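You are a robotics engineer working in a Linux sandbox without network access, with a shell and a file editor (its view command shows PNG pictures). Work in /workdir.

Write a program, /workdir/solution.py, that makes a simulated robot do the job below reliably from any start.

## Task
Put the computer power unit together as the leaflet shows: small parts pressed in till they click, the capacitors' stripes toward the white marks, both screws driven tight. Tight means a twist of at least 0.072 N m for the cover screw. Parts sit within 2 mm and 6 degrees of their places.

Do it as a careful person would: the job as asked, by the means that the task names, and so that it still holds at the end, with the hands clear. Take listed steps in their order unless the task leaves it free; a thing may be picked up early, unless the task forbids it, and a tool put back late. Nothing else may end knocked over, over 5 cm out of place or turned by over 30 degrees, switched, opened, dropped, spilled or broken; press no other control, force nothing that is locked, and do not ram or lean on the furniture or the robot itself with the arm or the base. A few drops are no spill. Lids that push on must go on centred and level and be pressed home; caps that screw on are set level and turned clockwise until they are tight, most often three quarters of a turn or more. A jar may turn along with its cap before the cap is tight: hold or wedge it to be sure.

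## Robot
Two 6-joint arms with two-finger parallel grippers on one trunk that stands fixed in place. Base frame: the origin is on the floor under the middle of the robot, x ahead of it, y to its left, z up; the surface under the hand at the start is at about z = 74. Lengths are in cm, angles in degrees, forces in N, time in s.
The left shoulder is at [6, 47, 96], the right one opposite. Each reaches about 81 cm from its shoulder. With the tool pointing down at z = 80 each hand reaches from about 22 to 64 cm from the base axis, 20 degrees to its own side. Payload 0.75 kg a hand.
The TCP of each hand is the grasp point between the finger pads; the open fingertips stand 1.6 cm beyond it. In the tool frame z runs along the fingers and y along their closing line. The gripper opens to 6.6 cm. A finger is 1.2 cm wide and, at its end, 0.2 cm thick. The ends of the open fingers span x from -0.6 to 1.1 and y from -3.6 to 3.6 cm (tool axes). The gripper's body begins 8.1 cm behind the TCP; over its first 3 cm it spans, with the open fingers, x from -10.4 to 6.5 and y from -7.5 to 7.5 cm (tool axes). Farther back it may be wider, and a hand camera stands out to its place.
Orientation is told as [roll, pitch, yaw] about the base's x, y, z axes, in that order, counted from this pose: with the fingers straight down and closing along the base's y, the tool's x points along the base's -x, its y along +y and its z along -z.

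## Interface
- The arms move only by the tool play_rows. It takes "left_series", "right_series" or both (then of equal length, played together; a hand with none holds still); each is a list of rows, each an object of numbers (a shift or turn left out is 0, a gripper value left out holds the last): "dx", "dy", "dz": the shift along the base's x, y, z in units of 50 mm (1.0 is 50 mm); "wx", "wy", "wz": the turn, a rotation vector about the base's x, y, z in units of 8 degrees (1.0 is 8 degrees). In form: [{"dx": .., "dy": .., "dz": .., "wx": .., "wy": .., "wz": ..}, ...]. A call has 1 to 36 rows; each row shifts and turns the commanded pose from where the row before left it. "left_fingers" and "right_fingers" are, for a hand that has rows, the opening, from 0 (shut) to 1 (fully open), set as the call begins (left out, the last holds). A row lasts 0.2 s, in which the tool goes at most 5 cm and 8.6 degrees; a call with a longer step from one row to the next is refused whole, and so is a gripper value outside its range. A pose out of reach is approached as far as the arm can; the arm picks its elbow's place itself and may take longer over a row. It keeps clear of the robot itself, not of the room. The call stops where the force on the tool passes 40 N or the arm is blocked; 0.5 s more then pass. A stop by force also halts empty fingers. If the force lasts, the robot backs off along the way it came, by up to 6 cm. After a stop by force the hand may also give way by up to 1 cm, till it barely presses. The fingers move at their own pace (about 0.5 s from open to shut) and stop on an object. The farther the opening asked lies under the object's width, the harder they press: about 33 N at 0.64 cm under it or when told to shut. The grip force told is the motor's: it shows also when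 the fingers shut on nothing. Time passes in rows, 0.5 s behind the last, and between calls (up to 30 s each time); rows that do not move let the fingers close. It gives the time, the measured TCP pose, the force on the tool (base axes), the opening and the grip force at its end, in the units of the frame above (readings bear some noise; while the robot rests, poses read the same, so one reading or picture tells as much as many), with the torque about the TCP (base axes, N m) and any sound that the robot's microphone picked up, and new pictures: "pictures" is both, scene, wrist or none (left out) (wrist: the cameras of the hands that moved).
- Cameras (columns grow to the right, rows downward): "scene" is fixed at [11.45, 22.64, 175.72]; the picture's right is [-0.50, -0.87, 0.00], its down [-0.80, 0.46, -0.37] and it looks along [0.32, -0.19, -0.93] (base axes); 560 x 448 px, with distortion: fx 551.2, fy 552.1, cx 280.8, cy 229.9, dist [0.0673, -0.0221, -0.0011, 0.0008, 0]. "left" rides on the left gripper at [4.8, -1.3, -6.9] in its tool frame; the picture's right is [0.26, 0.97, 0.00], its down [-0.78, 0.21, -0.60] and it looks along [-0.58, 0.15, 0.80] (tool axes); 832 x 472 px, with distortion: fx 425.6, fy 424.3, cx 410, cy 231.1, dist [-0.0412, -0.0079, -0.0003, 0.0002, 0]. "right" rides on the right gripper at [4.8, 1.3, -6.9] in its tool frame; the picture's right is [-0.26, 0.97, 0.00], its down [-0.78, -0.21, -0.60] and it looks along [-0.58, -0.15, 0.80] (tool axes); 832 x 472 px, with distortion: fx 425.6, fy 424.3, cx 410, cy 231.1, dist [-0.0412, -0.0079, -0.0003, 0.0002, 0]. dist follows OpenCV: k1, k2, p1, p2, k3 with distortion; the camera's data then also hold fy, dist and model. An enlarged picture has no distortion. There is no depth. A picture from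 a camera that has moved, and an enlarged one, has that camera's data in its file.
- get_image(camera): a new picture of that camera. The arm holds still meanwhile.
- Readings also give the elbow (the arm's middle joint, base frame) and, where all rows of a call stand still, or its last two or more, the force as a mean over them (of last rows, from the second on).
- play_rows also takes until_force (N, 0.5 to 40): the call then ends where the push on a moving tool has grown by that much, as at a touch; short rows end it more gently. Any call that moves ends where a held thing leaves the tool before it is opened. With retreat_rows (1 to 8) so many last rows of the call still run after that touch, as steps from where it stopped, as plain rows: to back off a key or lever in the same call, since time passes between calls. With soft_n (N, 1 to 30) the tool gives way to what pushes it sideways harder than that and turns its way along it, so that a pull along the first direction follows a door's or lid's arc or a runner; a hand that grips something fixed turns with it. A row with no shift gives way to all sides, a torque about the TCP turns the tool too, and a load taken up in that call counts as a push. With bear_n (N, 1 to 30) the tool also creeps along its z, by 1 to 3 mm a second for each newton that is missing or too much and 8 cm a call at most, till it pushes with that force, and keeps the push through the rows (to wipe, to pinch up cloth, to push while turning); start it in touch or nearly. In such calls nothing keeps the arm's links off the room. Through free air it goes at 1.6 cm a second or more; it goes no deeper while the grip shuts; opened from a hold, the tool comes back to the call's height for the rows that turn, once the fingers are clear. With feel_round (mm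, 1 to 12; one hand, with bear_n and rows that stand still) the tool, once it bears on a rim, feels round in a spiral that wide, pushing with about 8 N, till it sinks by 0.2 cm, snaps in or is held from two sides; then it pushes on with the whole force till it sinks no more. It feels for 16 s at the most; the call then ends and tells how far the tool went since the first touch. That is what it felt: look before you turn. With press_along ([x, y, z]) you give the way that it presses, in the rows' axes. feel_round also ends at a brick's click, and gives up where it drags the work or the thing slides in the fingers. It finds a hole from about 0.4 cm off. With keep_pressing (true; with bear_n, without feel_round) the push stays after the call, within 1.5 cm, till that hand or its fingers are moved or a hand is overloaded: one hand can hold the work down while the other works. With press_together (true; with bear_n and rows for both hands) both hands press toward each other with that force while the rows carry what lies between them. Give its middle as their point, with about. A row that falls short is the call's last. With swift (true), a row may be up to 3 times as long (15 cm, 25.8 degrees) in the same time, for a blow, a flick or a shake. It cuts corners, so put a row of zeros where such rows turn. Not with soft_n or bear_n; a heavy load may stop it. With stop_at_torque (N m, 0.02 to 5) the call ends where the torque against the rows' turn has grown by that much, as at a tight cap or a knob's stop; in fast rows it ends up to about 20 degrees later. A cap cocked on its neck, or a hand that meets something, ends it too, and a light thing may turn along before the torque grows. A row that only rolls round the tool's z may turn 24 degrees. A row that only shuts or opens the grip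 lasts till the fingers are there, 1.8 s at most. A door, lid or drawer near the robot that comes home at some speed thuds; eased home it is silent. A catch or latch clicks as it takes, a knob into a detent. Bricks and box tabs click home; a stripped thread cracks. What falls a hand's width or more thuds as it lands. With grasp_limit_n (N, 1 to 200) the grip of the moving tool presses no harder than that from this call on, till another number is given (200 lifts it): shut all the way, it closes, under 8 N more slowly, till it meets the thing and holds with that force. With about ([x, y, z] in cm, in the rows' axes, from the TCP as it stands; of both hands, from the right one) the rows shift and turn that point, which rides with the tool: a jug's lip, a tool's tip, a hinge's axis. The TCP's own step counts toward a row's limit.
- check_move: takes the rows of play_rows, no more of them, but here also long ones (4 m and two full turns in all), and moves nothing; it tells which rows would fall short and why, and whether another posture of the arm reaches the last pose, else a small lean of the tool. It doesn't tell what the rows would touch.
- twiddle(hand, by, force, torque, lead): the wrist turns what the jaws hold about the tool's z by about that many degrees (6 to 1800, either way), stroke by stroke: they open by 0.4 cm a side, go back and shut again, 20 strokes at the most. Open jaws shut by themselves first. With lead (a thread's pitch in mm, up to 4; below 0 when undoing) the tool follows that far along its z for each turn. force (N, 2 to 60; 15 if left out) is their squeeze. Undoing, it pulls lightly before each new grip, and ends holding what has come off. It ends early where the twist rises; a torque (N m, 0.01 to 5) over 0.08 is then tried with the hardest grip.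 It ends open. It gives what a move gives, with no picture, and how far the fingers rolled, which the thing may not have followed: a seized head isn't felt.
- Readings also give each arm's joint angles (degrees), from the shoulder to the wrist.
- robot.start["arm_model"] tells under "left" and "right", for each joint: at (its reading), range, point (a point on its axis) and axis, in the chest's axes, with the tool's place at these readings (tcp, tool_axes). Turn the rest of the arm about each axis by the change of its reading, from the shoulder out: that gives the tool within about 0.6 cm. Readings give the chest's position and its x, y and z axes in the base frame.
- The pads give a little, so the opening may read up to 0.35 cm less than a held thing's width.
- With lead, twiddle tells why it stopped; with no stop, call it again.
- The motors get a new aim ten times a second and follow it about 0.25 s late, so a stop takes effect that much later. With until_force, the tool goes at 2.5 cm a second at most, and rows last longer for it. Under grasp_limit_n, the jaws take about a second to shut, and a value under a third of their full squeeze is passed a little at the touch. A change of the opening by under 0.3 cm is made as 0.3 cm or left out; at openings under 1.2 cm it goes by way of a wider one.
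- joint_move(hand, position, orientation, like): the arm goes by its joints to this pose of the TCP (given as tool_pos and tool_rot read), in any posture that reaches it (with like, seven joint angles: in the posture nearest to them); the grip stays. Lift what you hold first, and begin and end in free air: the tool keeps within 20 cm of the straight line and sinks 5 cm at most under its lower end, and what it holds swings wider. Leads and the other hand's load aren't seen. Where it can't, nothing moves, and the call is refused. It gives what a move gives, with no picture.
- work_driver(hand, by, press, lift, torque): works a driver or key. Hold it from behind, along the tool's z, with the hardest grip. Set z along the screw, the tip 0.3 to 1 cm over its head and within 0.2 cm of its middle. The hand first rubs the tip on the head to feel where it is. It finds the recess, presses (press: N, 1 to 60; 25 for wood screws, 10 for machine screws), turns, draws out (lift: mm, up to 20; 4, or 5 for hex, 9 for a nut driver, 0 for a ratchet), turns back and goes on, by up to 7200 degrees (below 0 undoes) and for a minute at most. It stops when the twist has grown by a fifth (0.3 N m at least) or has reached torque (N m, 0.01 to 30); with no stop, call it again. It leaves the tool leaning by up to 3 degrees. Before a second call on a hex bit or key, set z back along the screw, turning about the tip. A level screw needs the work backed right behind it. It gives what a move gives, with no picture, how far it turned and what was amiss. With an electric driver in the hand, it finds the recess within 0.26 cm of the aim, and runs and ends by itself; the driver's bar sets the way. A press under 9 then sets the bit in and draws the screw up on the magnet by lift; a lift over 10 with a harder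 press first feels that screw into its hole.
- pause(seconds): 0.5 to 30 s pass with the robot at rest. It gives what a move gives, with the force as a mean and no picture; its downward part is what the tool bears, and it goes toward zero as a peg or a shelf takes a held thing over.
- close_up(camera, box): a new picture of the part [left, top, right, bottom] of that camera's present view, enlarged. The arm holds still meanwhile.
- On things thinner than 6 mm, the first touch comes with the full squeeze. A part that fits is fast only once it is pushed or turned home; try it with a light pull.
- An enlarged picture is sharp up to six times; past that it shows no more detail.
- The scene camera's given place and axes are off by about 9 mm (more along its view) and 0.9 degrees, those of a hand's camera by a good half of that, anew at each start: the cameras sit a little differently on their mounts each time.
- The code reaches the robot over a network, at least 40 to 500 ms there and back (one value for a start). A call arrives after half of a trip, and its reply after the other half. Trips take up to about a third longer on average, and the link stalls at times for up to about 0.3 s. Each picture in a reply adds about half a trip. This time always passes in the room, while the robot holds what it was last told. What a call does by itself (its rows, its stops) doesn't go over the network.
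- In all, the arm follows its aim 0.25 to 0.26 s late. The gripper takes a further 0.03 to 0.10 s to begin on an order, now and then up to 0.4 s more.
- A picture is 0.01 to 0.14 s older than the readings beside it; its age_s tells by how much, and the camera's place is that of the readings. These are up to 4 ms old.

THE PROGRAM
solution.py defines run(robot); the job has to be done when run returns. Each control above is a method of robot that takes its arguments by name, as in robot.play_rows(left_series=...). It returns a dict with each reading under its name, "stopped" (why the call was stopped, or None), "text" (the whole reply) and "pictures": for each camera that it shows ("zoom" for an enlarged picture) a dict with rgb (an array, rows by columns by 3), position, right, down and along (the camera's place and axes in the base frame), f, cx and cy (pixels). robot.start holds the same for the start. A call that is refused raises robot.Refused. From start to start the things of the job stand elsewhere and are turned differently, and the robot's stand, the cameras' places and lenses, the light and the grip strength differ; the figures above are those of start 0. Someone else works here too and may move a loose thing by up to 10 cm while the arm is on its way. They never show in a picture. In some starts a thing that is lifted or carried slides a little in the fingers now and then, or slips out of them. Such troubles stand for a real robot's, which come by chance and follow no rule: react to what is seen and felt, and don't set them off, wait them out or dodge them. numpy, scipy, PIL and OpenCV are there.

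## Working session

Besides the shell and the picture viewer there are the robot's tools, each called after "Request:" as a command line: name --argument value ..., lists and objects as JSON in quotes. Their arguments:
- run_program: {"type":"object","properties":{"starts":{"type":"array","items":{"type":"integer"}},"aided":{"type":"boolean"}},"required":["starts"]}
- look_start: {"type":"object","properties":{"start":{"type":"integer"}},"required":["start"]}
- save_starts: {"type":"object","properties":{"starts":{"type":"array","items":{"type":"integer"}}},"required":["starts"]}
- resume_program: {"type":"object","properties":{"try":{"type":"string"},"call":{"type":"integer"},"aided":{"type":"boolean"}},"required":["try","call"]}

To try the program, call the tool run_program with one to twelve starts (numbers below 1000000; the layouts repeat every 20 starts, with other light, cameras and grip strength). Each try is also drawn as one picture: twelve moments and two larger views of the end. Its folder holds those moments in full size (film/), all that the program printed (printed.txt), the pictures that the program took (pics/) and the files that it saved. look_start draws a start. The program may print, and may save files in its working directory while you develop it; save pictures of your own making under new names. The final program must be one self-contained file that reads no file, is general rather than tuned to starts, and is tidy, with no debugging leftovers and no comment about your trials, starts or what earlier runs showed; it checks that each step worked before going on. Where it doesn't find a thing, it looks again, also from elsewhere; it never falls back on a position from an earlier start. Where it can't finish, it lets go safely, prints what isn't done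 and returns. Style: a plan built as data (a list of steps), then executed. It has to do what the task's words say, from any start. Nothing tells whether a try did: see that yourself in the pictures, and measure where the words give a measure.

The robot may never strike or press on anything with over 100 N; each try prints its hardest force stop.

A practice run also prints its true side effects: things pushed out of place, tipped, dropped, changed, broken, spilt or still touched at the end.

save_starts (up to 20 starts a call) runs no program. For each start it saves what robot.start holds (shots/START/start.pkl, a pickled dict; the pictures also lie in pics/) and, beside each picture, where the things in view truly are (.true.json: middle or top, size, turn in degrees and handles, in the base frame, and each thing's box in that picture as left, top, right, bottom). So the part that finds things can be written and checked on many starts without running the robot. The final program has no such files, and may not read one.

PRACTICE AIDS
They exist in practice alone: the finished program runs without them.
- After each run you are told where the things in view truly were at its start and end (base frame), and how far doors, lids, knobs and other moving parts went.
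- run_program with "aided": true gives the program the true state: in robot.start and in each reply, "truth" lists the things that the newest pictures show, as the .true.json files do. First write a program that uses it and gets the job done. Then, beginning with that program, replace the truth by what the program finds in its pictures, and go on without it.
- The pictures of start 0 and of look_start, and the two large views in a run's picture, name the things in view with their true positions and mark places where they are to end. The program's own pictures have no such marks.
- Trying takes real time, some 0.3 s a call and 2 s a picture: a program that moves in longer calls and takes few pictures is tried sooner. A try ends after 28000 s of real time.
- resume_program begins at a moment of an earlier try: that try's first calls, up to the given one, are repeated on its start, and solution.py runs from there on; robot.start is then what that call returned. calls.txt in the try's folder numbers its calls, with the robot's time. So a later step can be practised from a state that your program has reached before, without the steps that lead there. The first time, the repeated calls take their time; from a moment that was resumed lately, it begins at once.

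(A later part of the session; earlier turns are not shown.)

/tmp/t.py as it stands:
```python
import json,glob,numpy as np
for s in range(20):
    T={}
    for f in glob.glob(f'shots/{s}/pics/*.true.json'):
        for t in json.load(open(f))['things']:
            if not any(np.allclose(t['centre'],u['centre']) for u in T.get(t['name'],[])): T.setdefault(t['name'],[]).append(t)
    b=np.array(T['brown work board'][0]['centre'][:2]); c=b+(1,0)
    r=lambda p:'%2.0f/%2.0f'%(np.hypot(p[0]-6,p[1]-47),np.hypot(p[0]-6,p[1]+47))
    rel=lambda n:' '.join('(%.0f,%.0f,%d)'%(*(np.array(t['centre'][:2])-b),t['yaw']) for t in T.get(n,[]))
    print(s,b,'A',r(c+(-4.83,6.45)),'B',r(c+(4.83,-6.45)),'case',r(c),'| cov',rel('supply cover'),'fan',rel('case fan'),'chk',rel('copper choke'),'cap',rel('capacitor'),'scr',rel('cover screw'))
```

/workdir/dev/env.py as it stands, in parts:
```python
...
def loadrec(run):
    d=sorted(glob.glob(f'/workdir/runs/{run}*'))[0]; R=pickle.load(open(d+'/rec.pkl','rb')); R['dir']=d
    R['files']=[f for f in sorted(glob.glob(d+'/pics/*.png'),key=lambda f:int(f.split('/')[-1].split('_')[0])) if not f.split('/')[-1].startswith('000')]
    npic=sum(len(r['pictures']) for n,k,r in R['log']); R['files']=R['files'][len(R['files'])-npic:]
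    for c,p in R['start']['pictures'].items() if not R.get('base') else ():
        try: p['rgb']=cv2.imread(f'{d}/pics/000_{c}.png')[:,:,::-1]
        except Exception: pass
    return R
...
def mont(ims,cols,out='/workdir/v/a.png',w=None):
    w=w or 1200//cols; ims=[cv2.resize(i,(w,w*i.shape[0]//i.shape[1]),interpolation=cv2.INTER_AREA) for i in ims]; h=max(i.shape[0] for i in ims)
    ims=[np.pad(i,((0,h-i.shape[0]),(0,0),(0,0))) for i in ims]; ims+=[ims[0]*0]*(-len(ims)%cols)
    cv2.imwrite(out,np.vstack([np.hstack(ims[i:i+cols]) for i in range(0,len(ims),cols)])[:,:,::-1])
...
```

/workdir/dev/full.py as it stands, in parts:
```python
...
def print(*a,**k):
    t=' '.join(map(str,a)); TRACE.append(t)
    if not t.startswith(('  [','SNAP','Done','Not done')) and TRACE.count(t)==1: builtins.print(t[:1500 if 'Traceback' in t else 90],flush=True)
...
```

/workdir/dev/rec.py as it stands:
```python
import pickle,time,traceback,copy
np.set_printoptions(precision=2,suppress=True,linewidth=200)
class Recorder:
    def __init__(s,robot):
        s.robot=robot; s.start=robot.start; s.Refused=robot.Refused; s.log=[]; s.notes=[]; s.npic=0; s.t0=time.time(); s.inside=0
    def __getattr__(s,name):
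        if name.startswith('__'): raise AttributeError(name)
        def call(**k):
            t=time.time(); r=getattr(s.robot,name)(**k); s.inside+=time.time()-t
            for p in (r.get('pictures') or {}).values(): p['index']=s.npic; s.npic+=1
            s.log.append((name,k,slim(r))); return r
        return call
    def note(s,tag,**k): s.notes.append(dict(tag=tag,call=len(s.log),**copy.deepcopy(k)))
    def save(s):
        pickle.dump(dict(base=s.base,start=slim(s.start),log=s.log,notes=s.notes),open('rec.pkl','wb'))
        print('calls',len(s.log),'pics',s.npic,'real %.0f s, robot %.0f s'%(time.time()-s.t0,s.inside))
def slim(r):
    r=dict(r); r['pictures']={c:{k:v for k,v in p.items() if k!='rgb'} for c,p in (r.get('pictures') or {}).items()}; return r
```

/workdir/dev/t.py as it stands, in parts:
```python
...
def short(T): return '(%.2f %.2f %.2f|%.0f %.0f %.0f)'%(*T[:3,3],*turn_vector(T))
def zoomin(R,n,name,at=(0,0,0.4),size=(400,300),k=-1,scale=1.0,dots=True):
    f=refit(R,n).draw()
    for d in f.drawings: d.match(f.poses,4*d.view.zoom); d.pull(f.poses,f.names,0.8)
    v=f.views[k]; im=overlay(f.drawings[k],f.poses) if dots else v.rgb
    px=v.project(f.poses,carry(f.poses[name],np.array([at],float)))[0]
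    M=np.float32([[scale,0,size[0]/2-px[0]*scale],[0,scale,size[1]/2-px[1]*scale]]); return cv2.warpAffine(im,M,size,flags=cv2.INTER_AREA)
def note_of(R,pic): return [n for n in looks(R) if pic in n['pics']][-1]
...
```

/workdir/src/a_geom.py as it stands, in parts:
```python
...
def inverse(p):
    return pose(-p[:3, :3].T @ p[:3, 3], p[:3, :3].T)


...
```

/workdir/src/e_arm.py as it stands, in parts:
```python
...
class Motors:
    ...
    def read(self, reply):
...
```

View /workdir/v/a.png

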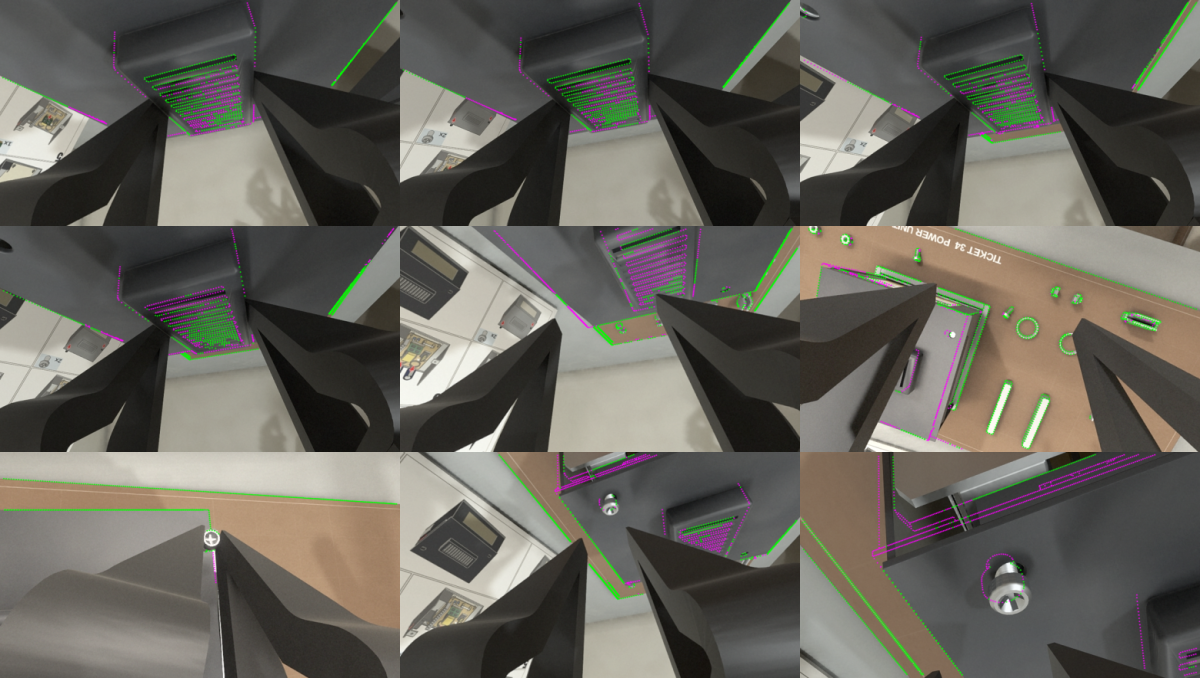

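View /workdir/runs/044_start48/film.png

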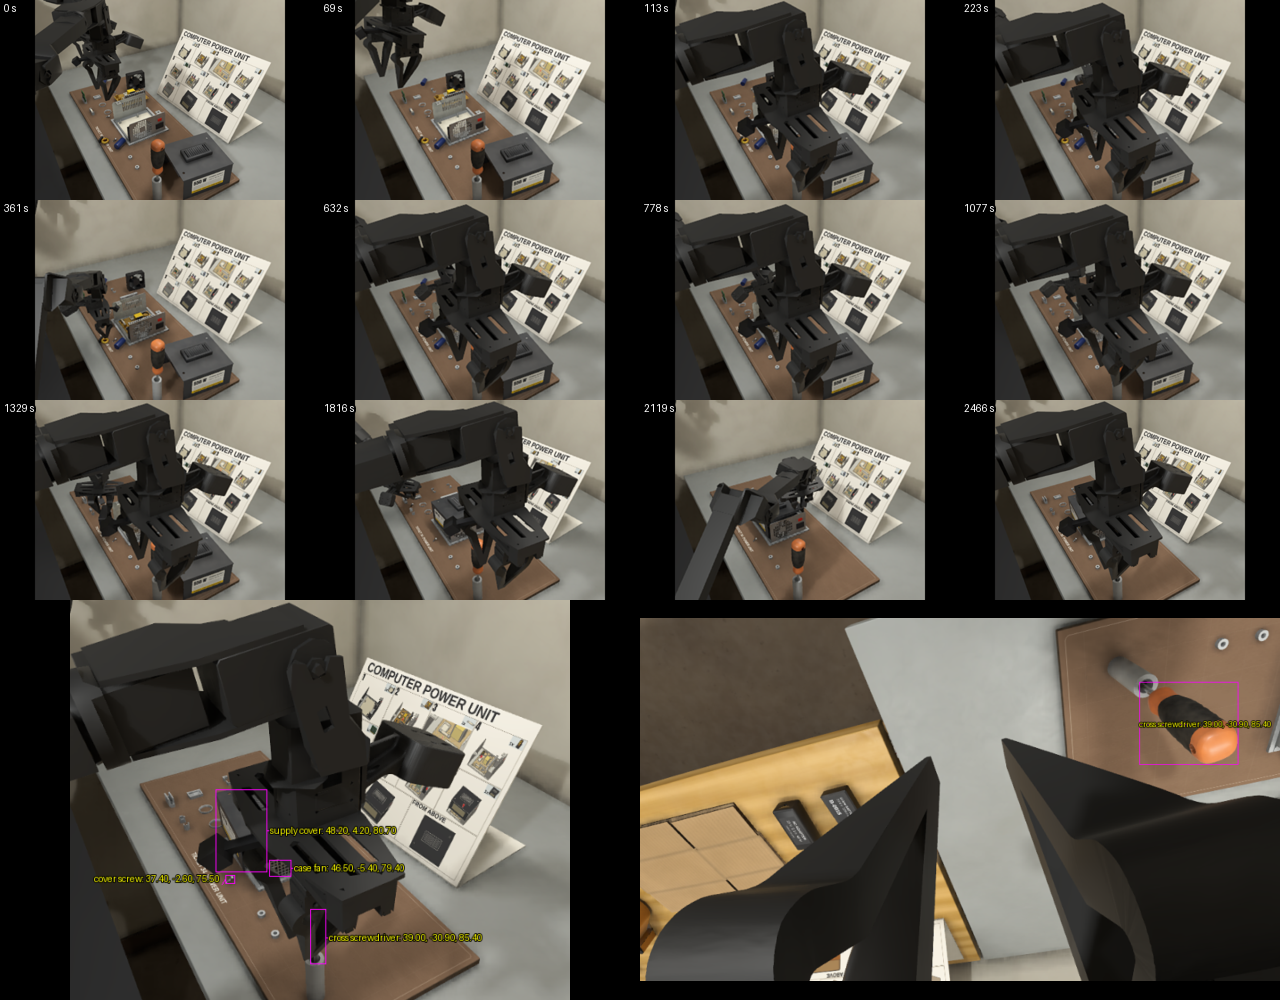

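```bash
cd /workdir && cat src/l_screws.py
```

```text
# ---------------------------------------------------------------- screws
# The fingertips run a screw down, which takes many turns; the driver then tightens it. Both work
# in clockwise strokes about the screw's axis, with the hand leaning where the screw is far away.

HEADINGS = np.arange(0, 360, 5)
SPINS = np.array([pose(rotation=turn(angle * Z)) for angle in HEADINGS])
COVER_TOP, SHANK, HEAD_TOP, PITCH, FREE_RUN = 7.76, 1.18, 1.56, 0.07, 2300
TUBE_MOUTH, HANDLE_HEIGHT, HANDLE_WIDTH, DRIVER_LEAN = 7.54, 16.3, 3.3, 55
DRIVING_FORCE, TIGHT_TWIST = 10, 0.25
Stroke = namedtuple('Stroke', 'cost first span')


def about(centre, angle, hold):
    """The tool pose that a hold has on an upright axis through centre, at a heading."""
    return pose(centre, turn(angle * Z)) @ hold


def heading_costs(arm, terrain, centre, hold, opening, lift=1.0):
    """How awkward a hold is at each of the headings. A joint that whirls, or an arm at full stretch, is hard to steer."""
    tools = pose(centre) @ SPINS @ hold
    joints, cost = arm.joints_for(tools), stance_costs(arm, terrain, tools, opening, lift)
    with np.errstate(invalid='ignore'):
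        jump, stretch = np.abs(joints - np.roll(joints, 1, 0)).max(1), joints[:, 2] - UPPER_ARM_BEND
        return np.where(jump < 20, cost + (jump / 12)**2 + (np.maximum(22 - stretch, 0) / 2.5)**2, np.inf)


def best_stroke(costs, spans, haste):
    """The stroke that best weighs an easy way and an easy start against a long span."""
    strokes = []
    for span in spans:
        total = np.mean([np.roll(costs, k) for k in range(span // 5 + 1)], 0) + 1.5 * costs + haste / span
        strokes.append(Stroke(total.min(), HEADINGS[np.argmin(total)], span))
    return min(strokes)


def swing(arm, centre, hold, start, end, point=None, force=0.0):
    """Turn a hold about an upright axis from one heading to another, bearing down with a point of the hand if told."""
    angles = np.linspace(start, end, int(abs(end - start) / 6) + 2)[1:]
    path = arm.joints_for(np.array([about(centre, angle, hold) for angle in angles]))
    return arm.follow(path, force > 0, np.array([bearing(arm, point, force, joints) for joints in path]) if force else None)


def hole_of(scene, name):
    """The cover's hole that a screw stands in, in the cover's axes."""
    return np.sign(scene.beliefs[name].mean[0, 3] * SCREW_HOLE[0]) * np.array([*SCREW_HOLE, 0])


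def reckon_screw(scene, name, turned):
    """Believe a screw to stand in its hole, as deep as that many degrees have taken it."""
    height = COVER_TOP - SHANK + max(FREE_RUN - turned, 0) / 360 * PITCH
    scene.put(name, 'cover', scene.pose_of('cover') @ pose(hole_of(scene, name) + height * Z), (0.03, 0.03, 0.05, 0.5, 0.5, 0.5))


def finger_hold(lean):
    """The tool pose for pinching a head on the z axis with the fingertips on z = 0, and the point that pinches."""
    rotation, pinch = tool_rotation(0, lean), FINGERTIP + lean / 70 * X
    rise = (0.5 - abs(lean) / 70) * abs(math.sin(math.radians(lean)))
    return pose(rise * Z - rotation @ pinch, rotation), pinch


def run_down(scene, name):
    """Turn a screw in with the fingertips till it is finger-tight; they slip on it from then on."""
    def centre(height):
        return carry(scene.pose_of('cover'), hole_of(scene, name) + (COVER_TOP + height) * Z)

    def offer(arm, terrain, lean):
        stroke = best_stroke(heading_costs(arm, terrain, centre(0.5), finger_hold(lean)[0], 2.2), range(50, 171, 20), 300)
        return stroke.cost + (lean / 30)**2, stroke, arm, lean

    terrains = [(arm, scene.terrain(arm, [name])) for arm in scene.arms.values()]
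    offers = [offer(arm, terrain, lean) for arm, terrain in terrains for lean in (0, 15, -15, 25, -25, 35, -35)]
    cost, (_, first, span), arm, lean = min(offers, key=lambda entry: entry[0])
    if np.isinf(cost):
        raise Trouble(f'no hand can turn the {name}')
    (hold, pinch), turned, misses = finger_hold(lean), 0.0, 0
    travel(scene, arm, about(centre(2.5), first, hold), 2.2)
    while turned < 1.15 * FREE_RUN:
        reckon_screw(scene, name, turned)
        scene.look(arm, scene.outline_of(name, 1.0), not turned)
        trim(arm, about(centre(0.3), first, hold), pinch, 0.08, 0.25)
        lower(arm, about(centre(-0.2), first, hold), pinch, 2)
        arm.set_opening(0.0, 4)
        gained = 0.0
        if 0.6 < arm.opening < 1.0:
            swing(arm, centre(-0.05), hold, first, first - span, pinch, 2.0)
            gained = span + tip_error(arm, about(centre(0), first - span, hold), pinch)[5]
        arm.set_opening(2.2, 3)
        swing(arm, centre(0.6), hold, first - gained, first)
        turned, misses = turned + max(gained - 5, 0), 0 if gained > 20 else misses + 1
        if misses > 5:
            raise Trouble(f'the fingers get no grip on the {name}')
    glide(arm, about(centre(3.0), first, hold))
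    reckon_screw(scene, name, turned)
    return True


class Driver(Hold):
    """The screwdriver, held aslant in the right hand. The left hand's camera watches its tip."""

    def __init__(self, scene, angle):
        """Take the driver from its tube, at a heading that is a given one to within quarter turns, or at any."""
        arm, handle = scene.arms['right'], HANDLE_HEIGHT * Z
        scene.loosen('driver', spread_of(0.2, 0.2, 0.05, 1.5, 1.5, 0))
        if go_and_see(scene, [arm], carry(scene.pose_of('driver'), handle), 24, [Z - Y, Z - X]):
            scene.look(arm, scene.outline_of('driver', 2.0), True, 'driver')
        hold, place = pose(handle, tool_rotation(0, DRIVER_LEAN)) @ pose(-0.2 * X), scene.pose_of('driver')
        costs = heading_costs(arm, scene.terrain(arm), place[:3, 3], hold, 5.0, TUBE_MOUTH + 4)
        if angle is not None:
            costs += (wrapped(4 * (HEADINGS - angle)) / 8)**2
        self.helper, self.taken_at = scene.arms['left'], HEADINGS[np.argmin(costs)]
        tool = about((0, 0, 0), self.taken_at - heading(place[:3, 0]), hold)
        super().__init__(scene, arm, 'driver', Grasp(tool, handle, tool[:3, 1], HANDLE_WIDTH, HANDLE_WIDTH, 0))
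        self.pick()

    def grips(self):
        return HANDLE_WIDTH - 1.2 < self.arm.opening < HANDLE_WIDTH + 0.25

    def tip(self):
        return self.in_hand()[:3, 3]

    def hold(self):
        """The tool pose that stands the driver upright on the origin."""
        up = self.in_hand()[:3, 2]
        across = unit(Y - up * up[1])
        rotation = np.array([np.cross(across, up), across, up])
        return pose(-rotation @ self.tip(), rotation)

    def look(self, target, shift, wide=False):
        """Look at the tip and a target under it, allowing that the driver has shifted so much in the hand."""
        scene, arm = self.scene, self.arm
        arm.crept(arm.read, scene.robot.pause(seconds=0.5))
        if not self.grips():
            raise Trouble('the driver has slipped')
        scene.loosen('driver', self.doubt(self.in_hand(), shift) + spread_of(0.03, 0.03, 0.03, 0.1, 0.1, 0.1))
        around = np.vstack([target + corners(*[(-1.5, 1.5)] * 3), scene.pose_of('driver')[:3, 3] + 3 * Z])
        if scene.look(self.helper, around, wide, 'driver').support('driver')[0] < 0.45:
            raise Trouble('the driver has turned in the fingers')

    def watch(self, target):
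        """Bring the helper's camera to see the tip over a target from two sides in turn."""
        scene, helper = self.scene, self.helper
        slants = [turn(angle * Z) @ X + rise * Z for angle in range(45, 200, 22) for rise in (0.7, 1.2)]
        choices = sorted((choice for distance in (28, 38) for choice in viewpoints(scene, helper, target, distance, slants)),
                         key=lambda choice: choice[0])
        ways = [unit((tool @ helper.mount)[:3, 3] - target) for _, _, tool in choices]
        pairs = [(choices[j][0] + choices[k][0] + 40 * max(ways[j] @ ways[k] - 0.8, 0), k, j)
                 for j, k in itertools.combinations(range(len(choices)), 2)]
        scene.loosen('driver', spread_of(0.2, 0.2, 0.2, 0.5, 0.5, 0.1))
        for shift, k in zip((0.7, 0.0), min(pairs, default=())[1:]):
            carry_to(scene, helper, choices[k][2], FULL_OPENING)
            self.look(target, shift, True)

    def seat(self, head, angle):
        """Lower the tip into the recess of the head that head() locates, and press on it."""
        def goal(height):
            return about(head() + height * Z, angle, self.hold())

        for _ in range(6):
            for height in (0.35, 0.15):
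                trim(self.arm, goal(height), self.tip(), 0.07, 0.2)
                self.look(head(), 0.03)
            lower(self.arm, goal(-0.45), self.tip())
            self.look(head(), 0.1)
            miss = self.scene.pose_of('driver')[:3, 3] - head()
            if norm(miss[:2]) < 0.15 and miss[2] < 0.05:
                self.arm.follow([self.arm.joints] * 3, True, np.array([bearing(self.arm, self.tip(), DRIVING_FORCE)] * 3))
                self.look(head(), 0.3)
                return
            glide(self.arm, goal(0.8))
            self.look(head(), 0.15)
        raise Trouble('the driver does not find the recess')

    def twists(self, centre, first, span, force):
        """Turn clockwise in small steps, as far as the arm reaches; yields each heading and the twist read there."""
        hold = self.hold()
        for angle in range(first - 5, first - span - 1, -5):
            if not self.arm.joints_for(about(centre, angle, hold))[2] > UPPER_ARM_BEND + 8:
                return
            swing(self.arm, centre, hold, angle + 5, angle, self.tip(), force)
            yield angle, self.arm.reply['right_moment'][2]

    def stroke(self, head):
        """Drive a screw by one stroke; returns whether it came tight, and how far the hand turned.

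        The joints' friction shows in the twist, so the stroke is first made in free air.
        """
        scene, arm = self.scene, self.arm
        costs = heading_costs(arm, scene.terrain(arm), head() + 0.5 * Z, self.hold(), HANDLE_WIDTH)
        cost, first, span = best_stroke(costs, range(30, 131, 10), 400)
        if np.isinf(cost):
            raise Trouble('the driver does not reach the screw')
        travel(scene, arm, about(head() + 1.5 * Z, first, self.hold()))
        idle = dict(self.twists(head() + 1.5 * Z, first, span, 0.0))
        swing(arm, head() + 1.5 * Z, self.hold(), min(idle, default=first), first)
        self.watch(head())
        self.seat(head, first)
        park(scene, self.helper)
        tight, angle, before = False, first, 0.0
        for angle, twist in self.twists(head() - 0.3 * Z, first, first - min(idle, default=first), DRIVING_FORCE):
            twist -= max(idle[angle], np.median(list(idle.values())))
            tight, before = min(twist, before + 0.1) > TIGHT_TWIST, twist
            if tight:
                break
        swing(arm, head() - 0.3 * Z, self.hold(), angle, angle + 10, self.tip(), 3.0)
        self.draw_out(angle + 10)
        return tight, first - angle

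    def draw_out(self, angle):
        """Lift the bit out of the recess, turning it to and fro under a growing pull if it sticks."""
        arm, start = self.arm, self.scene.pose_of('driver')[:3, 3]
        for count in range(8):
            arm.ease()
            goal = about(start + (0.9 + 0.4 * count) * Z, angle - 4 * (count % 2), self.hold())
            arm.follow(straight(arm, arm.tool(), goal, 0.3), True)
            if self.scene.pose_of('driver')[2, 3] > start[2] + 0.6:
                glide(arm, shifted(arm.tool(), 1.2 * Z))
                return
        raise Trouble('the bit does not come out of the screw')

    def put_aside(self):
        """Stand the driver in its tube, turned as it was."""
        scene, arm, stand = self.scene, self.arm, np.array([*DRIVER_STAND, 0])

        def goal(height):
            return about(stand + height * Z, self.taken_at, self.hold())

        travel(scene, arm, goal(TUBE_MOUTH + 1.5))
        self.watch(stand + TUBE_MOUTH * Z)
        for _ in range(4):
            trim(arm, goal(TUBE_MOUTH + 0.6), self.tip(), 0.1)
            lower(arm, goal(TUBE_MOUTH - 0.9), self.tip())
            self.look(stand + TUBE_MOUTH * Z, 0.1)
            miss = scene.pose_of('driver')[:3, 3] - stand
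            if norm(miss[:2]) < 0.6 and miss[2] < TUBE_MOUTH - 0.4:
                break
            glide(arm, goal(TUBE_MOUTH + 1.0))
            self.look(stand + TUBE_MOUTH * Z, 0.3)
        else:
            raise Trouble('the driver does not find its tube')
        park(scene, self.helper)
        glide(arm, goal(0.7))
        lower(arm, goal(-0.1), self.tip())
        self.let_go('world')
        glide(arm, shifted(arm.tool(), 4.0 * Z))


def tighten(scene, name):
    """Drive a screw till its twist rises.

    The bit takes the cross only every quarter turn. Where a stroke is shorter than that, the driver
    is taken anew, so that the next stroke goes on where the last one ended.
    """
    angle = None

    def attempt(scene):
        nonlocal angle
        driver = scene.hold or Driver(scene, angle)
        for _ in range(4):
            tight, span = driver.stroke(lambda: carry(scene.pose_of(name), HEAD_TOP * Z))
            if tight or span < 100:
                break
        angle = driver.taken_at + span - 10
        return tight

    persist(scene, attempt)
```

```bash
cd /workdir && s=52; n=$(grep -n "Done: run the second screw down" runs/044_start$s/trace.txt | head -1 | cut -d: -f1); sed -n "$((n)),\$p" runs/044_start$s/trace.txt | cut -c1-190 | grep -v "trim left\|trim right" | head -90
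```

```text
Done: run the second screw down.
  [1541 t3263] travel right (-18.63 -32.23 29.15|-29 166 3) q [ 36 -23 117  -5  75  18] cpu 0.2
  [1543 t3263] look rwz reg 0.81/580 driver 0.62/286 (-9.87 -30.97 -0.06|0 2 0) pic 354
  [1544 t3270] travel right (-8.25 -30.96 20.13|33 123 -17) q [ 52   4 124 -65  63 119] cpu 0.1
  [1546 t3270] look rwz reg 0.00/0 driver 0.77/384 (-10.00 -30.90 -0.05|0 2 1) pic 356
  [1548 t3274] look rz reg 0.00/0 driver 0.77/190 (-10.03 -30.88 -0.06|0 2 2) pic 357
  [1557 t3290] look rz reg 0.00/0 driver 0.69/203 (-10.09 -31.12 2.82|-1 2 2) ray [ 0.3  -0.28 -0.91] pic 358
  [1557 t3290] picked driver opening 3.23
  [1557 t3290] stroke Stroke(cost=np.float64(5.017685861170359), first=np.int64(95), span=110)
  [1560 t3304] travel right (5.81 -6.53 26.85|-99 91 50) q [ 28  43  47  50  72 -76] cpu 0.1
  [1582 t3330] twists from 95 F 0.0 [0.18 0.13 0.22 0.19 0.17 0.23 0.17 0.17 0.13 0.13 0.06 0.07 0.14 0.18 0.15 0.15 0.18 0.15 0.17 0.11 0.16 0.2 ]
  [1587 t3342] look lwz reg 0.67/1746 driver 0.85/202 (4.60 -6.32 10.37|-0 1 125) ray [ 0.2  -0.81 -0.55] pic 360
  [1591 t3349] look lwz reg 0.63/1584 driver 0.84/177 (4.71 -6.15 10.33|-0 1 126) ray [ 0.69 -0.39 -0.61] pic 362
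  [1600 t3363] look lz reg 0.67/875 driver 0.89/89 (4.70 -6.70 8.96|-0 3 126) ray [ 0.67 -0.4  -0.63] pic 363
  [1602 t3365] look lz reg 0.70/886 driver 0.89/88 (4.72 -6.70 8.91|0 3 126) ray [ 0.67 -0.4  -0.63] pic 364
  [1603 t3368] lower left [-0.4  -0.18 -0.37  0.79 -0.18 -0.24] F [-16.5  -8.3  -2.7]
  [1605 t3370] look lz reg 0.71/872 driver 0.89/88 (5.10 -6.51 8.80|-0 2 125) ray [ 0.68 -0.39 -0.63] pic 365
  [1608 t3373] look lz reg 0.71/869 driver 0.88/84 (5.03 -6.44 9.81|-0 0 125) ray [ 0.69 -0.39 -0.61] pic 366
  [1620 t3392] look lz reg 0.72/868 driver 0.88/85 (4.98 -6.50 10.02|0 -1 125) ray [ 0.69 -0.4  -0.61] pic 367
  [1632 t3410] look lz reg 0.73/886 driver 0.88/92 (4.67 -6.64 9.05|1 0 125) ray [ 0.67 -0.39 -0.63] pic 368
  [1633 t3413] lower left [-0.11  0.01  0.1  -0.05 -0.54 -0.24] F [2.6 1.5 2.8]
  [1635 t3414] look lz reg 0.73/877 driver 0.87/90 (4.80 -6.77 8.40|1 1 125) ray [ 0.66 -0.39 -0.64] pic 369
  [1638 t3418] look lz reg 0.73/870 driver 0.87/85 (5.00 -6.88 9.63|-0 0 125) ray [ 0.68 -0.4  -0.61] pic 370
  [1642 t3424] look lz reg 0.73/870 driver 0.87/89 (4.67 -6.72 9.32|1 1 125) ray [ 0.67 -0.4  -0.62] pic 371
  [1645 t3427] look lz reg 0.73/873 driver 0.87/91 (4.74 -6.63 9.29|0 0 125) ray [ 0.67 -0.39 -0.62] pic 372
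  [1646 t3430] lower left [-0.15 -0.02  0.09  0.19 -0.33 -0.17] F [ 1.4 -0.5  0.5]
  [1648 t3431] look lz reg 0.73/873 driver 0.88/87 (4.81 -6.71 8.41|0 1 125) ray [ 0.66 -0.39 -0.64] pic 373
  [1651 t3435] look lz reg 0.72/876 driver 0.89/85 (4.81 -6.70 8.38|0 1 126) ray [ 0.66 -0.39 -0.64] pic 374
  [1651 t3435] seated [ 0.15 -0.   -0.58]
  [1674 t3468] twists from 95 F 10 [ 0.1   0.08 -0.07  0.16  0.13  0.2   0.15  0.12  0.1   0.05  0.04  0.12  0.11  0.17  0.12  0.16  0.15  0.19  0.17  0.2   0.2   0.15]
  [1675 t3469] ease at [ 5.32 -7.22 24.94] F [ 9.9 14.9  0.9]
  [1676 t3471] ease at [ 5.2  -7.34 25.53] F [ 3.7  3.1 -5.3]
  [1678 t3475] STROKE (False, np.int64(110))
  [1678 t3475] stroke Stroke(cost=np.float64(5.021032301255765), first=np.int64(90), span=110)
  [1679 t3483] travel right (5.81 -6.96 27.64|-95 94 49) q [ 28  39  54  50  67 -75] cpu 0.1
  [1701 t3509] twists from 90 F 0.0 [0.12 0.18 0.16 0.16 0.17 0.19 0.17 0.17 0.05 0.03 0.09 0.12 0.16 0.14 0.15 0.12 0.16 0.14 0.18 0.14 0.12 0.17]
  [1706 t3521] look lwz reg 0.68/1759 driver 0.83/194 (4.47 -6.98 10.62|0 1 121) ray [ 0.2  -0.81 -0.55] pic 376
  [1710 t3528] look lwz reg 0.67/1540 driver 0.84/178 (4.55 -6.87 10.59|0 1 120) ray [ 0.69 -0.4  -0.6 ] pic 378
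  [1714 t3535] look lz reg 0.71/839 driver 0.89/84 (4.79 -6.79 9.32|1 1 121) ray [ 0.68 -0.39 -0.62] pic 379
  [1720 t3543] look lz reg 0.72/851 driver 0.88/91 (4.75 -6.68 9.05|1 1 121) ray [ 0.68 -0.39 -0.62] pic 380
  [1721 t3546] lower left [-0.18  0.02  0.1   0.75 -1.44  0.44] F [-7.9 -4.5 -0.6]
  [1723 t3548] look lz reg 0.72/852 driver 0.90/85 (4.90 -6.80 8.40|1 2 120) ray [ 0.67 -0.39 -0.63] pic 381
  [1726 t3552] look lz reg 0.73/836 driver 0.88/85 (4.71 -6.82 9.64|1 0 120) ray [ 0.68 -0.4  -0.61] pic 382
  [1729 t3555] look lz reg 0.73/841 driver 0.88/88 (4.69 -6.69 9.47|1 -0 120) ray [ 0.68 -0.39 -0.62] pic 383
  [1732 t3559] look lz reg 0.73/842 driver 0.89/87 (4.74 -6.76 9.14|0 0 120) ray [ 0.68 -0.39 -0.62] pic 384
  [1733 t3562] lower left [ 0.16 -0.07  0.06  0.19 -1.18  0.22] F [-2.4 -3.3  1.7]
  [1735 t3563] look lz reg 0.74/832 driver 0.90/89 (4.50 -6.76 8.46|1 1 120) ray [ 0.67 -0.39 -0.64] pic 385
  [1738 t3567] look lz reg 0.73/838 driver 0.88/84 (4.75 -6.78 9.78|0 0 120) ray [ 0.69 -0.39 -0.61] pic 386
  [1744 t3576] look lz reg 0.73/842 driver 0.89/84 (4.71 -6.75 9.38|1 0 120) ray [ 0.68 -0.39 -0.62] pic 387
  [1751 t3586] look lz reg 0.73/846 driver 0.88/90 (4.73 -6.78 8.99|1 1 120) ray [ 0.68 -0.39 -0.63] pic 388
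  [1752 t3589] lower left [-0.08 -0.06 -0.07 -0.05 -0.35 -0.49] F [-2.2 -1.1  2.3]
  [1754 t3590] look lz reg 0.73/843 driver 0.89/87 (4.78 -6.71 8.62|1 0 120) ray [ 0.67 -0.38 -0.63] pic 389
  [1757 t3594] look lz reg 0.73/849 driver 0.89/88 (4.72 -6.95 8.34|0 1 121) ray [ 0.67 -0.39 -0.63] pic 390
  [1757 t3594] seated [ 0.02 -0.21 -0.65]
  [1780 t3627] twists from 90 F 10 [0.17 0.19 0.19 0.14 0.15 0.14 0.11 0.1  0.09 0.01 0.1  0.14 0.14 0.14 0.17 0.14 0.15 0.16 0.17 0.17 0.21 0.12]
  [1781 t3628] ease at [ 5.63 -7.   24.96] F [ 6.9  9.7 -1. ]
  [1782 t3630] ease at [ 5.57 -7.11 25.45] F [-0.4  0.2 -7.5]
  [1784 t3634] STROKE (False, np.int64(110))
  [1784 t3634] stroke Stroke(cost=np.float64(5.03967370773079), first=np.int64(90), span=110)
  [1786 t3643] travel right (5.68 -6.97 27.38|-94 94 49) q [ 28  38  55  51  67 -76] cpu 0.1
  [1808 t3669] twists from 90 F 0.0 [0.24 0.21 0.17 0.17 0.15 0.13 0.14 0.14 0.11 0.03 0.09 0.1  0.14 0.19 0.13 0.15 0.13 0.14 0.13 0.14 0.15 0.17]
  [1813 t3681] look lwz reg 0.68/1721 driver 0.82/192 (4.28 -7.26 10.73|1 2 120) ray [ 0.19 -0.82 -0.54] pic 392
  [1817 t3688] look lwz reg 0.68/1536 driver 0.85/179 (4.36 -7.16 10.72|1 1 120) ray [ 0.69 -0.41 -0.6 ] pic 394
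  [1822 t3696] look lz reg 0.71/840 driver 0.89/87 (4.80 -6.81 9.26|1 1 120) ray [ 0.68 -0.39 -0.62] pic 395
  [1825 t3700] look lz reg 0.72/841 driver 0.89/88 (4.72 -6.74 9.27|1 1 120) ray [ 0.68 -0.39 -0.62] pic 396
  [1826 t3702] lower left [-0.27 -0.01 -0.08  0.56 -0.7  -0.65] F [-12.7  -7.   -1.7]
  [1828 t3704] look lz reg 0.72/853 driver 0.90/87 (5.01 -6.76 8.57|1 1 121) ray [ 0.67 -0.38 -0.63] pic 397
  [1831 t3708] look lz reg 0.73/839 driver 0.88/83 (4.93 -6.83 9.96|-0 -0 120) ray [ 0.69 -0.39 -0.61] pic 398
  [1835 t3713] look lz reg 0.72/841 driver 0.88/90 (4.74 -6.82 9.26|0 0 120) ray [ 0.68 -0.39 -0.62] pic 399
  [1837 t3715] look lz reg 0.73/843 driver 0.89/87 (4.71 -6.82 9.22|0 0 120) ray [ 0.68 -0.39 -0.62] pic 400
  [1838 t3718] lower left [-0.04 -0.01 -0.11  0.33 -0.09 -0.48] F [-5.6 -3.1 -0.3]
  [1840 t3720] look lz reg 0.72/842 driver 0.89/89 (4.74 -6.75 8.63|0 0 120) ray [ 0.67 -0.39 -0.63] pic 401
  [1843 t3723] look lz reg 0.72/845 driver 0.89/87 (4.77 -6.96 8.37|-0 1 121) ray [ 0.67 -0.39 -0.64] pic 402
  [1843 t3723] seated [ 0.06 -0.19 -0.6 ]
  [1866 t3756] twists from 90 F 10 [0.22 0.2  0.15 0.15 0.15 0.19 0.15 0.17 0.07 0.05 0.06 0.12 0.14 0.13 0.14 0.26 0.18 0.18 0.17 0.17 0.19 0.13]
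  [1867 t3757] ease at [ 5.42 -6.98 24.95] F [10.4 16.7  0.5]
  [1869 t3761] STROKE (False, np.int64(110))
  [1869 t3761] stroke Stroke(cost=np.float64(9.558310905357914), first=np.int64(100), span=50)
  [1871 t3770] travel right (5.77 -6.95 26.99|-104 87 55) q [ 26  48  39  52  80 -77] cpu 0.1
  [1881 t3782] twists from 100 F 0.0 [0.04 0.15 0.19 0.17 0.19 0.2  0.03 0.16 0.15 0.18]
  [1886 t3792] look lwz reg 0.68/1771 driver 0.81/205 (4.84 -6.90 10.24|-0 1 130) ray [ 0.2  -0.81 -0.55] pic 404
  [1890 t3798] look lwz reg 0.69/1498 driver 0.82/169 (4.92 -6.81 10.22|-0 0 130) ray [ 0.69 -0.39 -0.61] pic 406
  [1899 t3813] look lz reg 0.72/835 driver 0.89/89 (4.75 -6.79 9.19|1 1 130) ray [ 0.68 -0.39 -0.62] pic 407
  [1901 t3815] look lz reg 0.72/836 driver 0.89/88 (4.75 -6.78 9.15|1 1 130) ray [ 0.68 -0.39 -0.63] pic 408
  [1902 t3818] lower left [-0.04 -0.07  0.05  0.57 -1.39 -0.31] F [6.8 3.3 3.3]
  [1904 t3819] look lz reg 0.73/835 driver 0.90/87 (4.77 -6.73 8.44|2 1 130) ray [ 0.67 -0.38 -0.64] pic 409
  [1907 t3823] look lz reg 0.73/839 driver 0.91/87 (4.77 -6.73 8.43|1 1 130) ray [ 0.67 -0.38 -0.64] pic 410
  [1907 t3823] seated [ 0.05  0.05 -0.5 ]
  [1918 t3842] twists from 100 F 10 [0.04 0.19 0.19 0.18 0.26 0.19 0.17 0.17 0.15 0.12]
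  [1919 t3843] ease at [ 5.59 -7.14 25.17] F [-12.8  -6.7  -1.8]
```

```bash
cd /workdir && s=52; n=$(grep -n "1919 t3843" runs/044_start$s/trace.txt | head -1 | cut -d: -f1); sed -n "$((n)),\$p" runs/044_start$s/trace.txt | cut -c1-170 | grep -v "trim left\|trim right" | grep -v "look lz reg 0.7[0-9]/8[0-9][0-9] driver 0.[89]" | head -70; grep -n "turned" runs/044_start$s/trace.txt | awk '{printf "%s ", $NF}' | cut -c1-700
```

```text
  [1919 t3843] ease at [ 5.59 -7.14 25.17] F [-12.8  -6.7  -1.8]
  [1921 t3847] STROKE (False, np.int64(50))
  [1922 t3854] travel right (-8.88 -31.16 25.66|33 121 -17) q [ 53  -3 121 -62  70 112] cpu 0.1
  [1926 t3862] look lwz reg 0.78/451 driver 0.88/139 (-9.54 -30.99 8.90|-0 -1 -0) ray [-0.13 -0.92 -0.37] pic 412
  [1930 t3868] look lwz reg 0.69/635 driver 0.86/140 (-9.61 -31.08 8.79|-0 -2 -0) ray [ 0.34 -0.84 -0.42] pic 414
  [1937 t3882] lower left [ 0.07  0.07 -0.13  2.02 -0.34  0.1 ] F [-1.5 -1.4  1.2]
  [1939 t3883] look lz reg 0.79/201 driver 0.91/86 (-9.97 -30.82 6.50|-2 0 0) ray [ 0.32 -0.82 -0.47] pic 415
  [1942 t3898] lower left [-0.19  0.04 -0.16  0.38 -0.04 -0.26] F [-2.5 -2.8  7.2]
  [1947 t3912] travel right (-19.87 -28.47 28.20|-27 162 -19) q [ 55 -15 113 -21  82  40] cpu 0.1
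  [1949 t3912] look rwz reg 0.80/416 driver 0.82/272 (-9.69 -30.79 -0.28|0 0 1) pic 417
  [1950 t3920] travel right (-8.51 -31.02 20.30|84 101 -44) q [ 48  25  93 -43 100 135] cpu 0.1
  [1952 t3920] look rwz reg 0.00/0 driver 0.82/408 (-9.76 -30.72 -0.27|0 1 0) pic 419
  [1954 t3924] look rz reg 0.00/0 driver 0.79/197 (-9.74 -30.74 -0.26|0 0 1) pic 420
  [1959 t3934] look rz reg 0.00/0 driver 0.72/201 (-10.03 -31.03 2.33|-1 1 1) ray [-0.03 -0.44 -0.9 ] pic 421
  [1959 t3934] picked driver opening 3.10
  [1959 t3934] stroke Stroke(cost=np.float64(5.037348932577068), first=np.int64(100), span=120)
  [1962 t3949] travel right (5.77 -6.82 27.03|-104 87 54) q [ 27  48  38  51  80 -76] cpu 0.1
  [1986 t3977] twists from 100 F 0.0 [0.04 0.18 0.15 0.17 0.2  0.19 0.17 0.17 0.18 0.13 0.09 0.06 0.13 0.15 0.14 0.1  0.15 0.14 0.16 0.16 0.11 0.15 0.21 0.2 ]
  [1991 t3990] look lwz reg 0.68/1754 driver 0.82/201 (4.51 -7.18 10.39|-1 -2 -179) ray [ 0.19 -0.82 -0.54] pic 423
  [1995 t3997] look lwz reg 0.68/1510 driver 0.85/166 (4.60 -7.09 10.34|-1 -1 -179) ray [ 0.68 -0.4  -0.61] pic 425
  [2013 t4026] lower left [ 0.04  0.01  0.04  1.15 -1.56 -0.03] F [1.7 2.7 1.5]
  [2018 t4031] seated [-0.   -0.04 -0.52]
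  [2043 t4067] twists from 100 F 10 [0.06 0.12 0.2  0.21 0.17 0.2  0.2  0.15 0.02 0.13 0.1  0.06 0.17 0.16 0.15 0.16 0.19 0.19 0.16 0.21 0.17 0.21 0.14 0.15]
  [2044 t4068] ease at [ 5.82 -7.22 25.04] F [10.9 17.1 -1.2]
  [2046 t4072] STROKE (False, np.int64(120))
  [2046 t4072] stroke Stroke(cost=np.float64(9.53084090967874), first=np.int64(100), span=50)
  [2048 t4081] travel right (5.65 -6.89 27.04|-103 86 55) q [ 26  47  41  53  79 -78] cpu 0.1
  [2058 t4093] twists from 100 F 0.0 [0.06 0.2  0.16 0.19 0.15 0.15 0.18 0.2  0.2  0.17]
  [2063 t4103] look lwz reg 0.68/1755 driver 0.83/195 (4.74 -7.12 10.26|-0 1 -180) ray [ 0.2  -0.81 -0.54] pic 431
  [2067 t4110] look lwz reg 0.68/1527 driver 0.84/169 (4.84 -6.95 10.23|0 1 -180) ray [ 0.69 -0.39 -0.6 ] pic 433
  [2081 t4133] lower left [-0.27 -0.09 -0.16 -0.36 -0.25 -0.29] F [2.5 0.8 1.9]
  [2099 t4158] lower left [-0.12 -0.01  0.05  0.19 -0.36 -0.41] F [9.  4.  3.4]
  [2104 t4163] seated [ 0.1  -0.08 -0.56]
  [2115 t4182] twists from 100 F 10 [0.   0.2  0.18 0.16 0.16 0.03 0.17 0.18 0.14 0.12]
  [2116 t4183] ease at [ 5.61 -7.23 25.01] F [-10.6  -5.8  -0.8]
  [2118 t4187] STROKE (np.False_, np.int64(50))
  [2120 t4196] travel right (-8.80 -31.01 25.66|84 100 -46) q [ 48  21  88 -45 108 129] cpu 0.1
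  [2124 t4204] lower left [ 0.   -0.15 -0.13  0.35 -0.71 -0.28] F [-0.1 -0.8  2.1]
  [2126 t4205] look lz reg 0.82/907 driver 0.00/0 (-9.98 -30.66 6.23|0 1 1) ray [ 0.18 -0.9  -0.4 ] pic 442
Setback: the driver has turned in the fingers.
  [2127 t4208] travel right (-9.19 -31.23 25.42|84 100 -45) q [ 48  20  90 -45 107 130] cpu 0.1
  [2130 t4215] lower left [ 0.05  0.09  0.11  1.31 -1.02  0.29] F [-0.1  0.9  1.1]
  [2132 t4216] look lz reg 0.82/888 driver 0.00/0 (-9.99 -30.88 6.04|-1 1 1) ray [ 0.18 -0.9  -0.4 ] pic 443
Setback: the driver has turned in the fingers.
  [2133 t4219] travel right (-9.08 -31.19 25.18|83 99 -45) q [ 48  21  90 -45 107 131] cpu 0.1
  [2135 t4224] lower left [ 0.12  0.02 -0.11  1.15 -1.35 -0.02] F [-2.3 -3.4  1.4]
  [2137 t4225] look lz reg 0.82/898 driver 0.00/0 (-10.06 -30.81 6.25|-0 1 1) ray [ 0.18 -0.9  -0.4 ] pic 444
Setback: the driver has turned in the fingers.
  [2138 t4228] travel right (-9.07 -31.23 25.41|83 101 -45) q [ 48  20  90 -45 107 129] cpu 0.1
  [2140 t4232] lower left [ 0.13  0.06  0.02  1.28 -1.5   0.14] F [1.  0.3 1.5]
  [2142 t4234] look lz reg 0.82/900 driver 0.00/0 (-10.07 -30.84 6.12|-1 2 1) ray [ 0.18 -0.9  -0.4 ] pic 445
Setback: the driver has turned in the fingers.
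Could not drive the first screw tight: the driver has turned in the fingers.
Not done: drive the first screw tight; drive the second screw tight; put the driver back.
  [2143 t4237] travel right (-8.93 -31.10 25.43|83 100 -46) q [ 48  21  89 -45 107 130] cpu 0.1
  [2145 t4242] lower left [ 0.1   0.11  0.07  1.58 -1.5   0.02] F [0.9 1.6 1.7]
  [2147 t4243] look lz reg 0.82/890 driver 0.00/0 (-10.05 -30.89 6.06|-1 2 1) ray [ 0.18 -0.9  -0.4 ] pic 446
Setback: the driver has turned in the fingers.
  [2148 t4246] travel right (-9.25 -31.35 25.12|83 100 -46) q [ 48  21  90 -45 107 130] cpu 0.1
  [2150 t4251] lower left [ 0.1   0.1   0.1   1.08 -0.79  0.38] F [1.2 0.2 1.4]
  [2152 t4252] look lz reg 0.82/874 driver 0.00/0 (-10.02 -30.91 6.03|-0 1 1) ray [ 0.18 -0.9  -0.4 ] pic 447
Setback: the driver has turned in the fingers.
  [2153 t4256] travel right (-9.18 -31.21 25.51|83 100 -46) q [ 48  20  89 -45 107 130] cpu 0.1
  [2155 t4260] lower left [ 0.03 -0.01 -0.08  1.1  -1.    0.3 ] F [0.3 0.1 1.7]
  [2157 t4261] look lz reg 0.82/864 driver 0.00/0 (-9.99 -30.78 6.20|-0 1 1) ray [ 0.18 -0.9  -0.4 ] pic 448
Setback: the driver has turned in the fingers.
  [2158 t4264] travel right (-9.04 -31.15 25.29|83 100 -45) q [ 48  21  89 -45 107 130] cpu 0.1
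  [2160 t4269] lower left [ 0.12  0.03 -0.15  1.15 -1.35 -0.02] F [1.3 1.4 3.1]
  [2162 t4270] look lz reg 0.82/895 driver 0.00/0 (-10.07 -30.84 6.22|-1 2 1) ray [ 0.18 -0.9  -0.4 ] pic 449
Setback: the driver has turned in the fingers.
0 105 210 315 420 525 630 735 840 945 1050 1155 1259 1364 1469 1574 1679 1783 1888 1992 2097 2202 2306 2411 2516 2620 2725 0 165 330 495 660 824 989 1154 1319 1483 1648 1813 1977 2142 2306 2471 2635 2800 fingers. fingers. fingers. fingers. fingers. fingers. fingers. fingers. fingers. fingers. 
```

```bash
cd /workdir && export OMP_NUM_THREADS=1 OPENBLAS_NUM_THREADS=1 && cat > /tmp/a.py <<'E'
exec(open('/workdir/dev/t.py').read())
R=loadrec('044_start52')
ims=[]
for p in (360,362,372,373,374,389,390,402,410,429,440,441):
    try: n=note_of(R,p)
    except: continue
    P=n['poses']
    ims.append(zoomin(R,n,'screw 1',(0,0,1.4),(300,260),-1,1.0,p in (360,362,372,390)))
    c=inverse(P['case'])
    print(p, 'screw',short(c@P['screw 1']), 'cover',short(c@P['cover']), 'case',short(P['case']),'drv',short(c@P['driver']))
mont(ims,4)
E
rm -f v/a.png; python3 /tmp/a.py; grep -h "seated\|STROKE" runs/044_start{44,47,49,51,54,55}/trace.txt | awk '{$1="";$2=""; printf "%s;", $0}' | sed 's/np.int64//g;s/np.//g' | cut -c1-2500
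```

```text
360 screw (4.76 -6.53 7.24|1 -0 0) cover (-0.06 0.00 0.72|1 -0 0) case (1.08 -0.05 0.12|1 -0 -0) drv (4.60 -6.32 10.37|-0 1 125)
362 screw (4.72 -6.64 7.24|1 -0 -0) cover (-0.08 -0.08 0.75|1 -0 -0) case (1.07 -0.12 0.15|1 -0 -0) drv (4.71 -6.15 10.33|-0 1 126)
372 screw (4.69 -6.68 7.42|0 -0 0) cover (-0.12 -0.18 0.77|-0 -0 0) case (1.02 -0.23 0.17|0 -0 -0) drv (4.74 -6.63 9.29|0 0 125)
373 screw (4.68 -6.69 7.42|0 -0 -0) cover (-0.13 -0.19 0.77|-0 -0 -0) case (1.02 -0.23 0.17|0 -0 -0) drv (4.81 -6.71 8.41|0 1 125)
374 screw (4.67 -6.70 7.41|0 -0 -0) cover (-0.13 -0.19 0.77|-0 -0 -0) case (1.02 -0.23 0.16|0 -0 -0) drv (4.81 -6.70 8.38|0 1 126)
389 screw (4.70 -6.75 7.43|-0 -0 -0) cover (-0.12 -0.25 0.75|-0 -0 -0) case (1.02 -0.29 0.14|-0 -0 -0) drv (4.78 -6.71 8.62|1 0 120)
390 screw (4.71 -6.74 7.43|-0 -0 -0) cover (-0.12 -0.25 0.75|-0 -0 -0) case (1.02 -0.30 0.14|-0 -0 -0) drv (4.72 -6.95 8.34|0 1 121)
402 screw (4.72 -6.77 7.41|-0 -0 -0) cover (-0.11 -0.28 0.74|-0 -0 -0) case (1.03 -0.32 0.14|-0 -0 -0) drv (4.77 -6.96 8.37|-0 1 121)
410 screw (4.73 -6.79 7.38|-0 -0 -0) cover (-0.09 -0.30 0.73|-0 -0 -0) case (1.05 -0.35 0.12|-0 -0 -0) drv (4.77 -6.73 8.43|1 1 130)
429 screw (4.71 -6.82 7.35|-0 -0 -0) cover (-0.10 -0.32 0.73|-0 -0 -0) case (1.06 -0.36 0.12|-0 -0 -0) drv (4.70 -6.86 8.39|-2 -2 -179)
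440 screw (4.68 -6.86 7.35|0 -0 -0) cover (-0.11 -0.33 0.76|-0 -0 -0) case (1.05 -0.38 0.12|-1 -0 -0) drv (4.79 -6.91 8.39|-1 1 -179)
441 screw (4.69 -6.86 7.36|0 -0 -0) cover (-0.11 -0.33 0.76|-0 -0 -0) case (1.05 -0.38 0.12|-1 -0 -0) drv (4.78 -6.94 8.35|0 0 -178)
  seated [ 0.03 -0.02 -0.25];  STROKE (True, (75));  seated [ 0. -0. -0.2];  STROKE (False_, (50));  seated [ 0.09 -0.06 -0.34];  STROKE (True, (15));  seated [ 0.05 -0.13 -0.28];  STROKE (True_, (60));  seated [-0.05 0.05 -0.12];  STROKE (True, (60));  seated [ 0.08 -0.09 -0.31];  STROKE (False_, (50));  seated [ 0.16 -0.1 -0.36];  STROKE (True_, (25));  seated [ 0.04 -0.02 -0.15];  STROKE (True_, (60));  seated [ 0.06 -0.02 -0.28];  STROKE (False_, (50));  seated [ 0.12 -0.05 -0.32];  STROKE (False, (50));  seated [ 0.12 -0.07 -0.34];  STROKE (True, (90));  seated [ 0.02 -0.01 -0.16];  STROKE (False, (70));  seated [-0.04 0.02 -0.15];  STROKE (True_, (40));  seated [ 0.06 -0.04 -0.3 ];  STROKE (True, (45));  seated [ 0.04 -0.01 -0.31];  STROKE (True, (25));  seated [ 0.03 -0.03 0.04];  STROKE (False, (110));  seated [-0.14 0.07 0.06];  STROKE (True, (75));  seated [ 0.01 0. -0.22];  STROKE (True_, (70));
```

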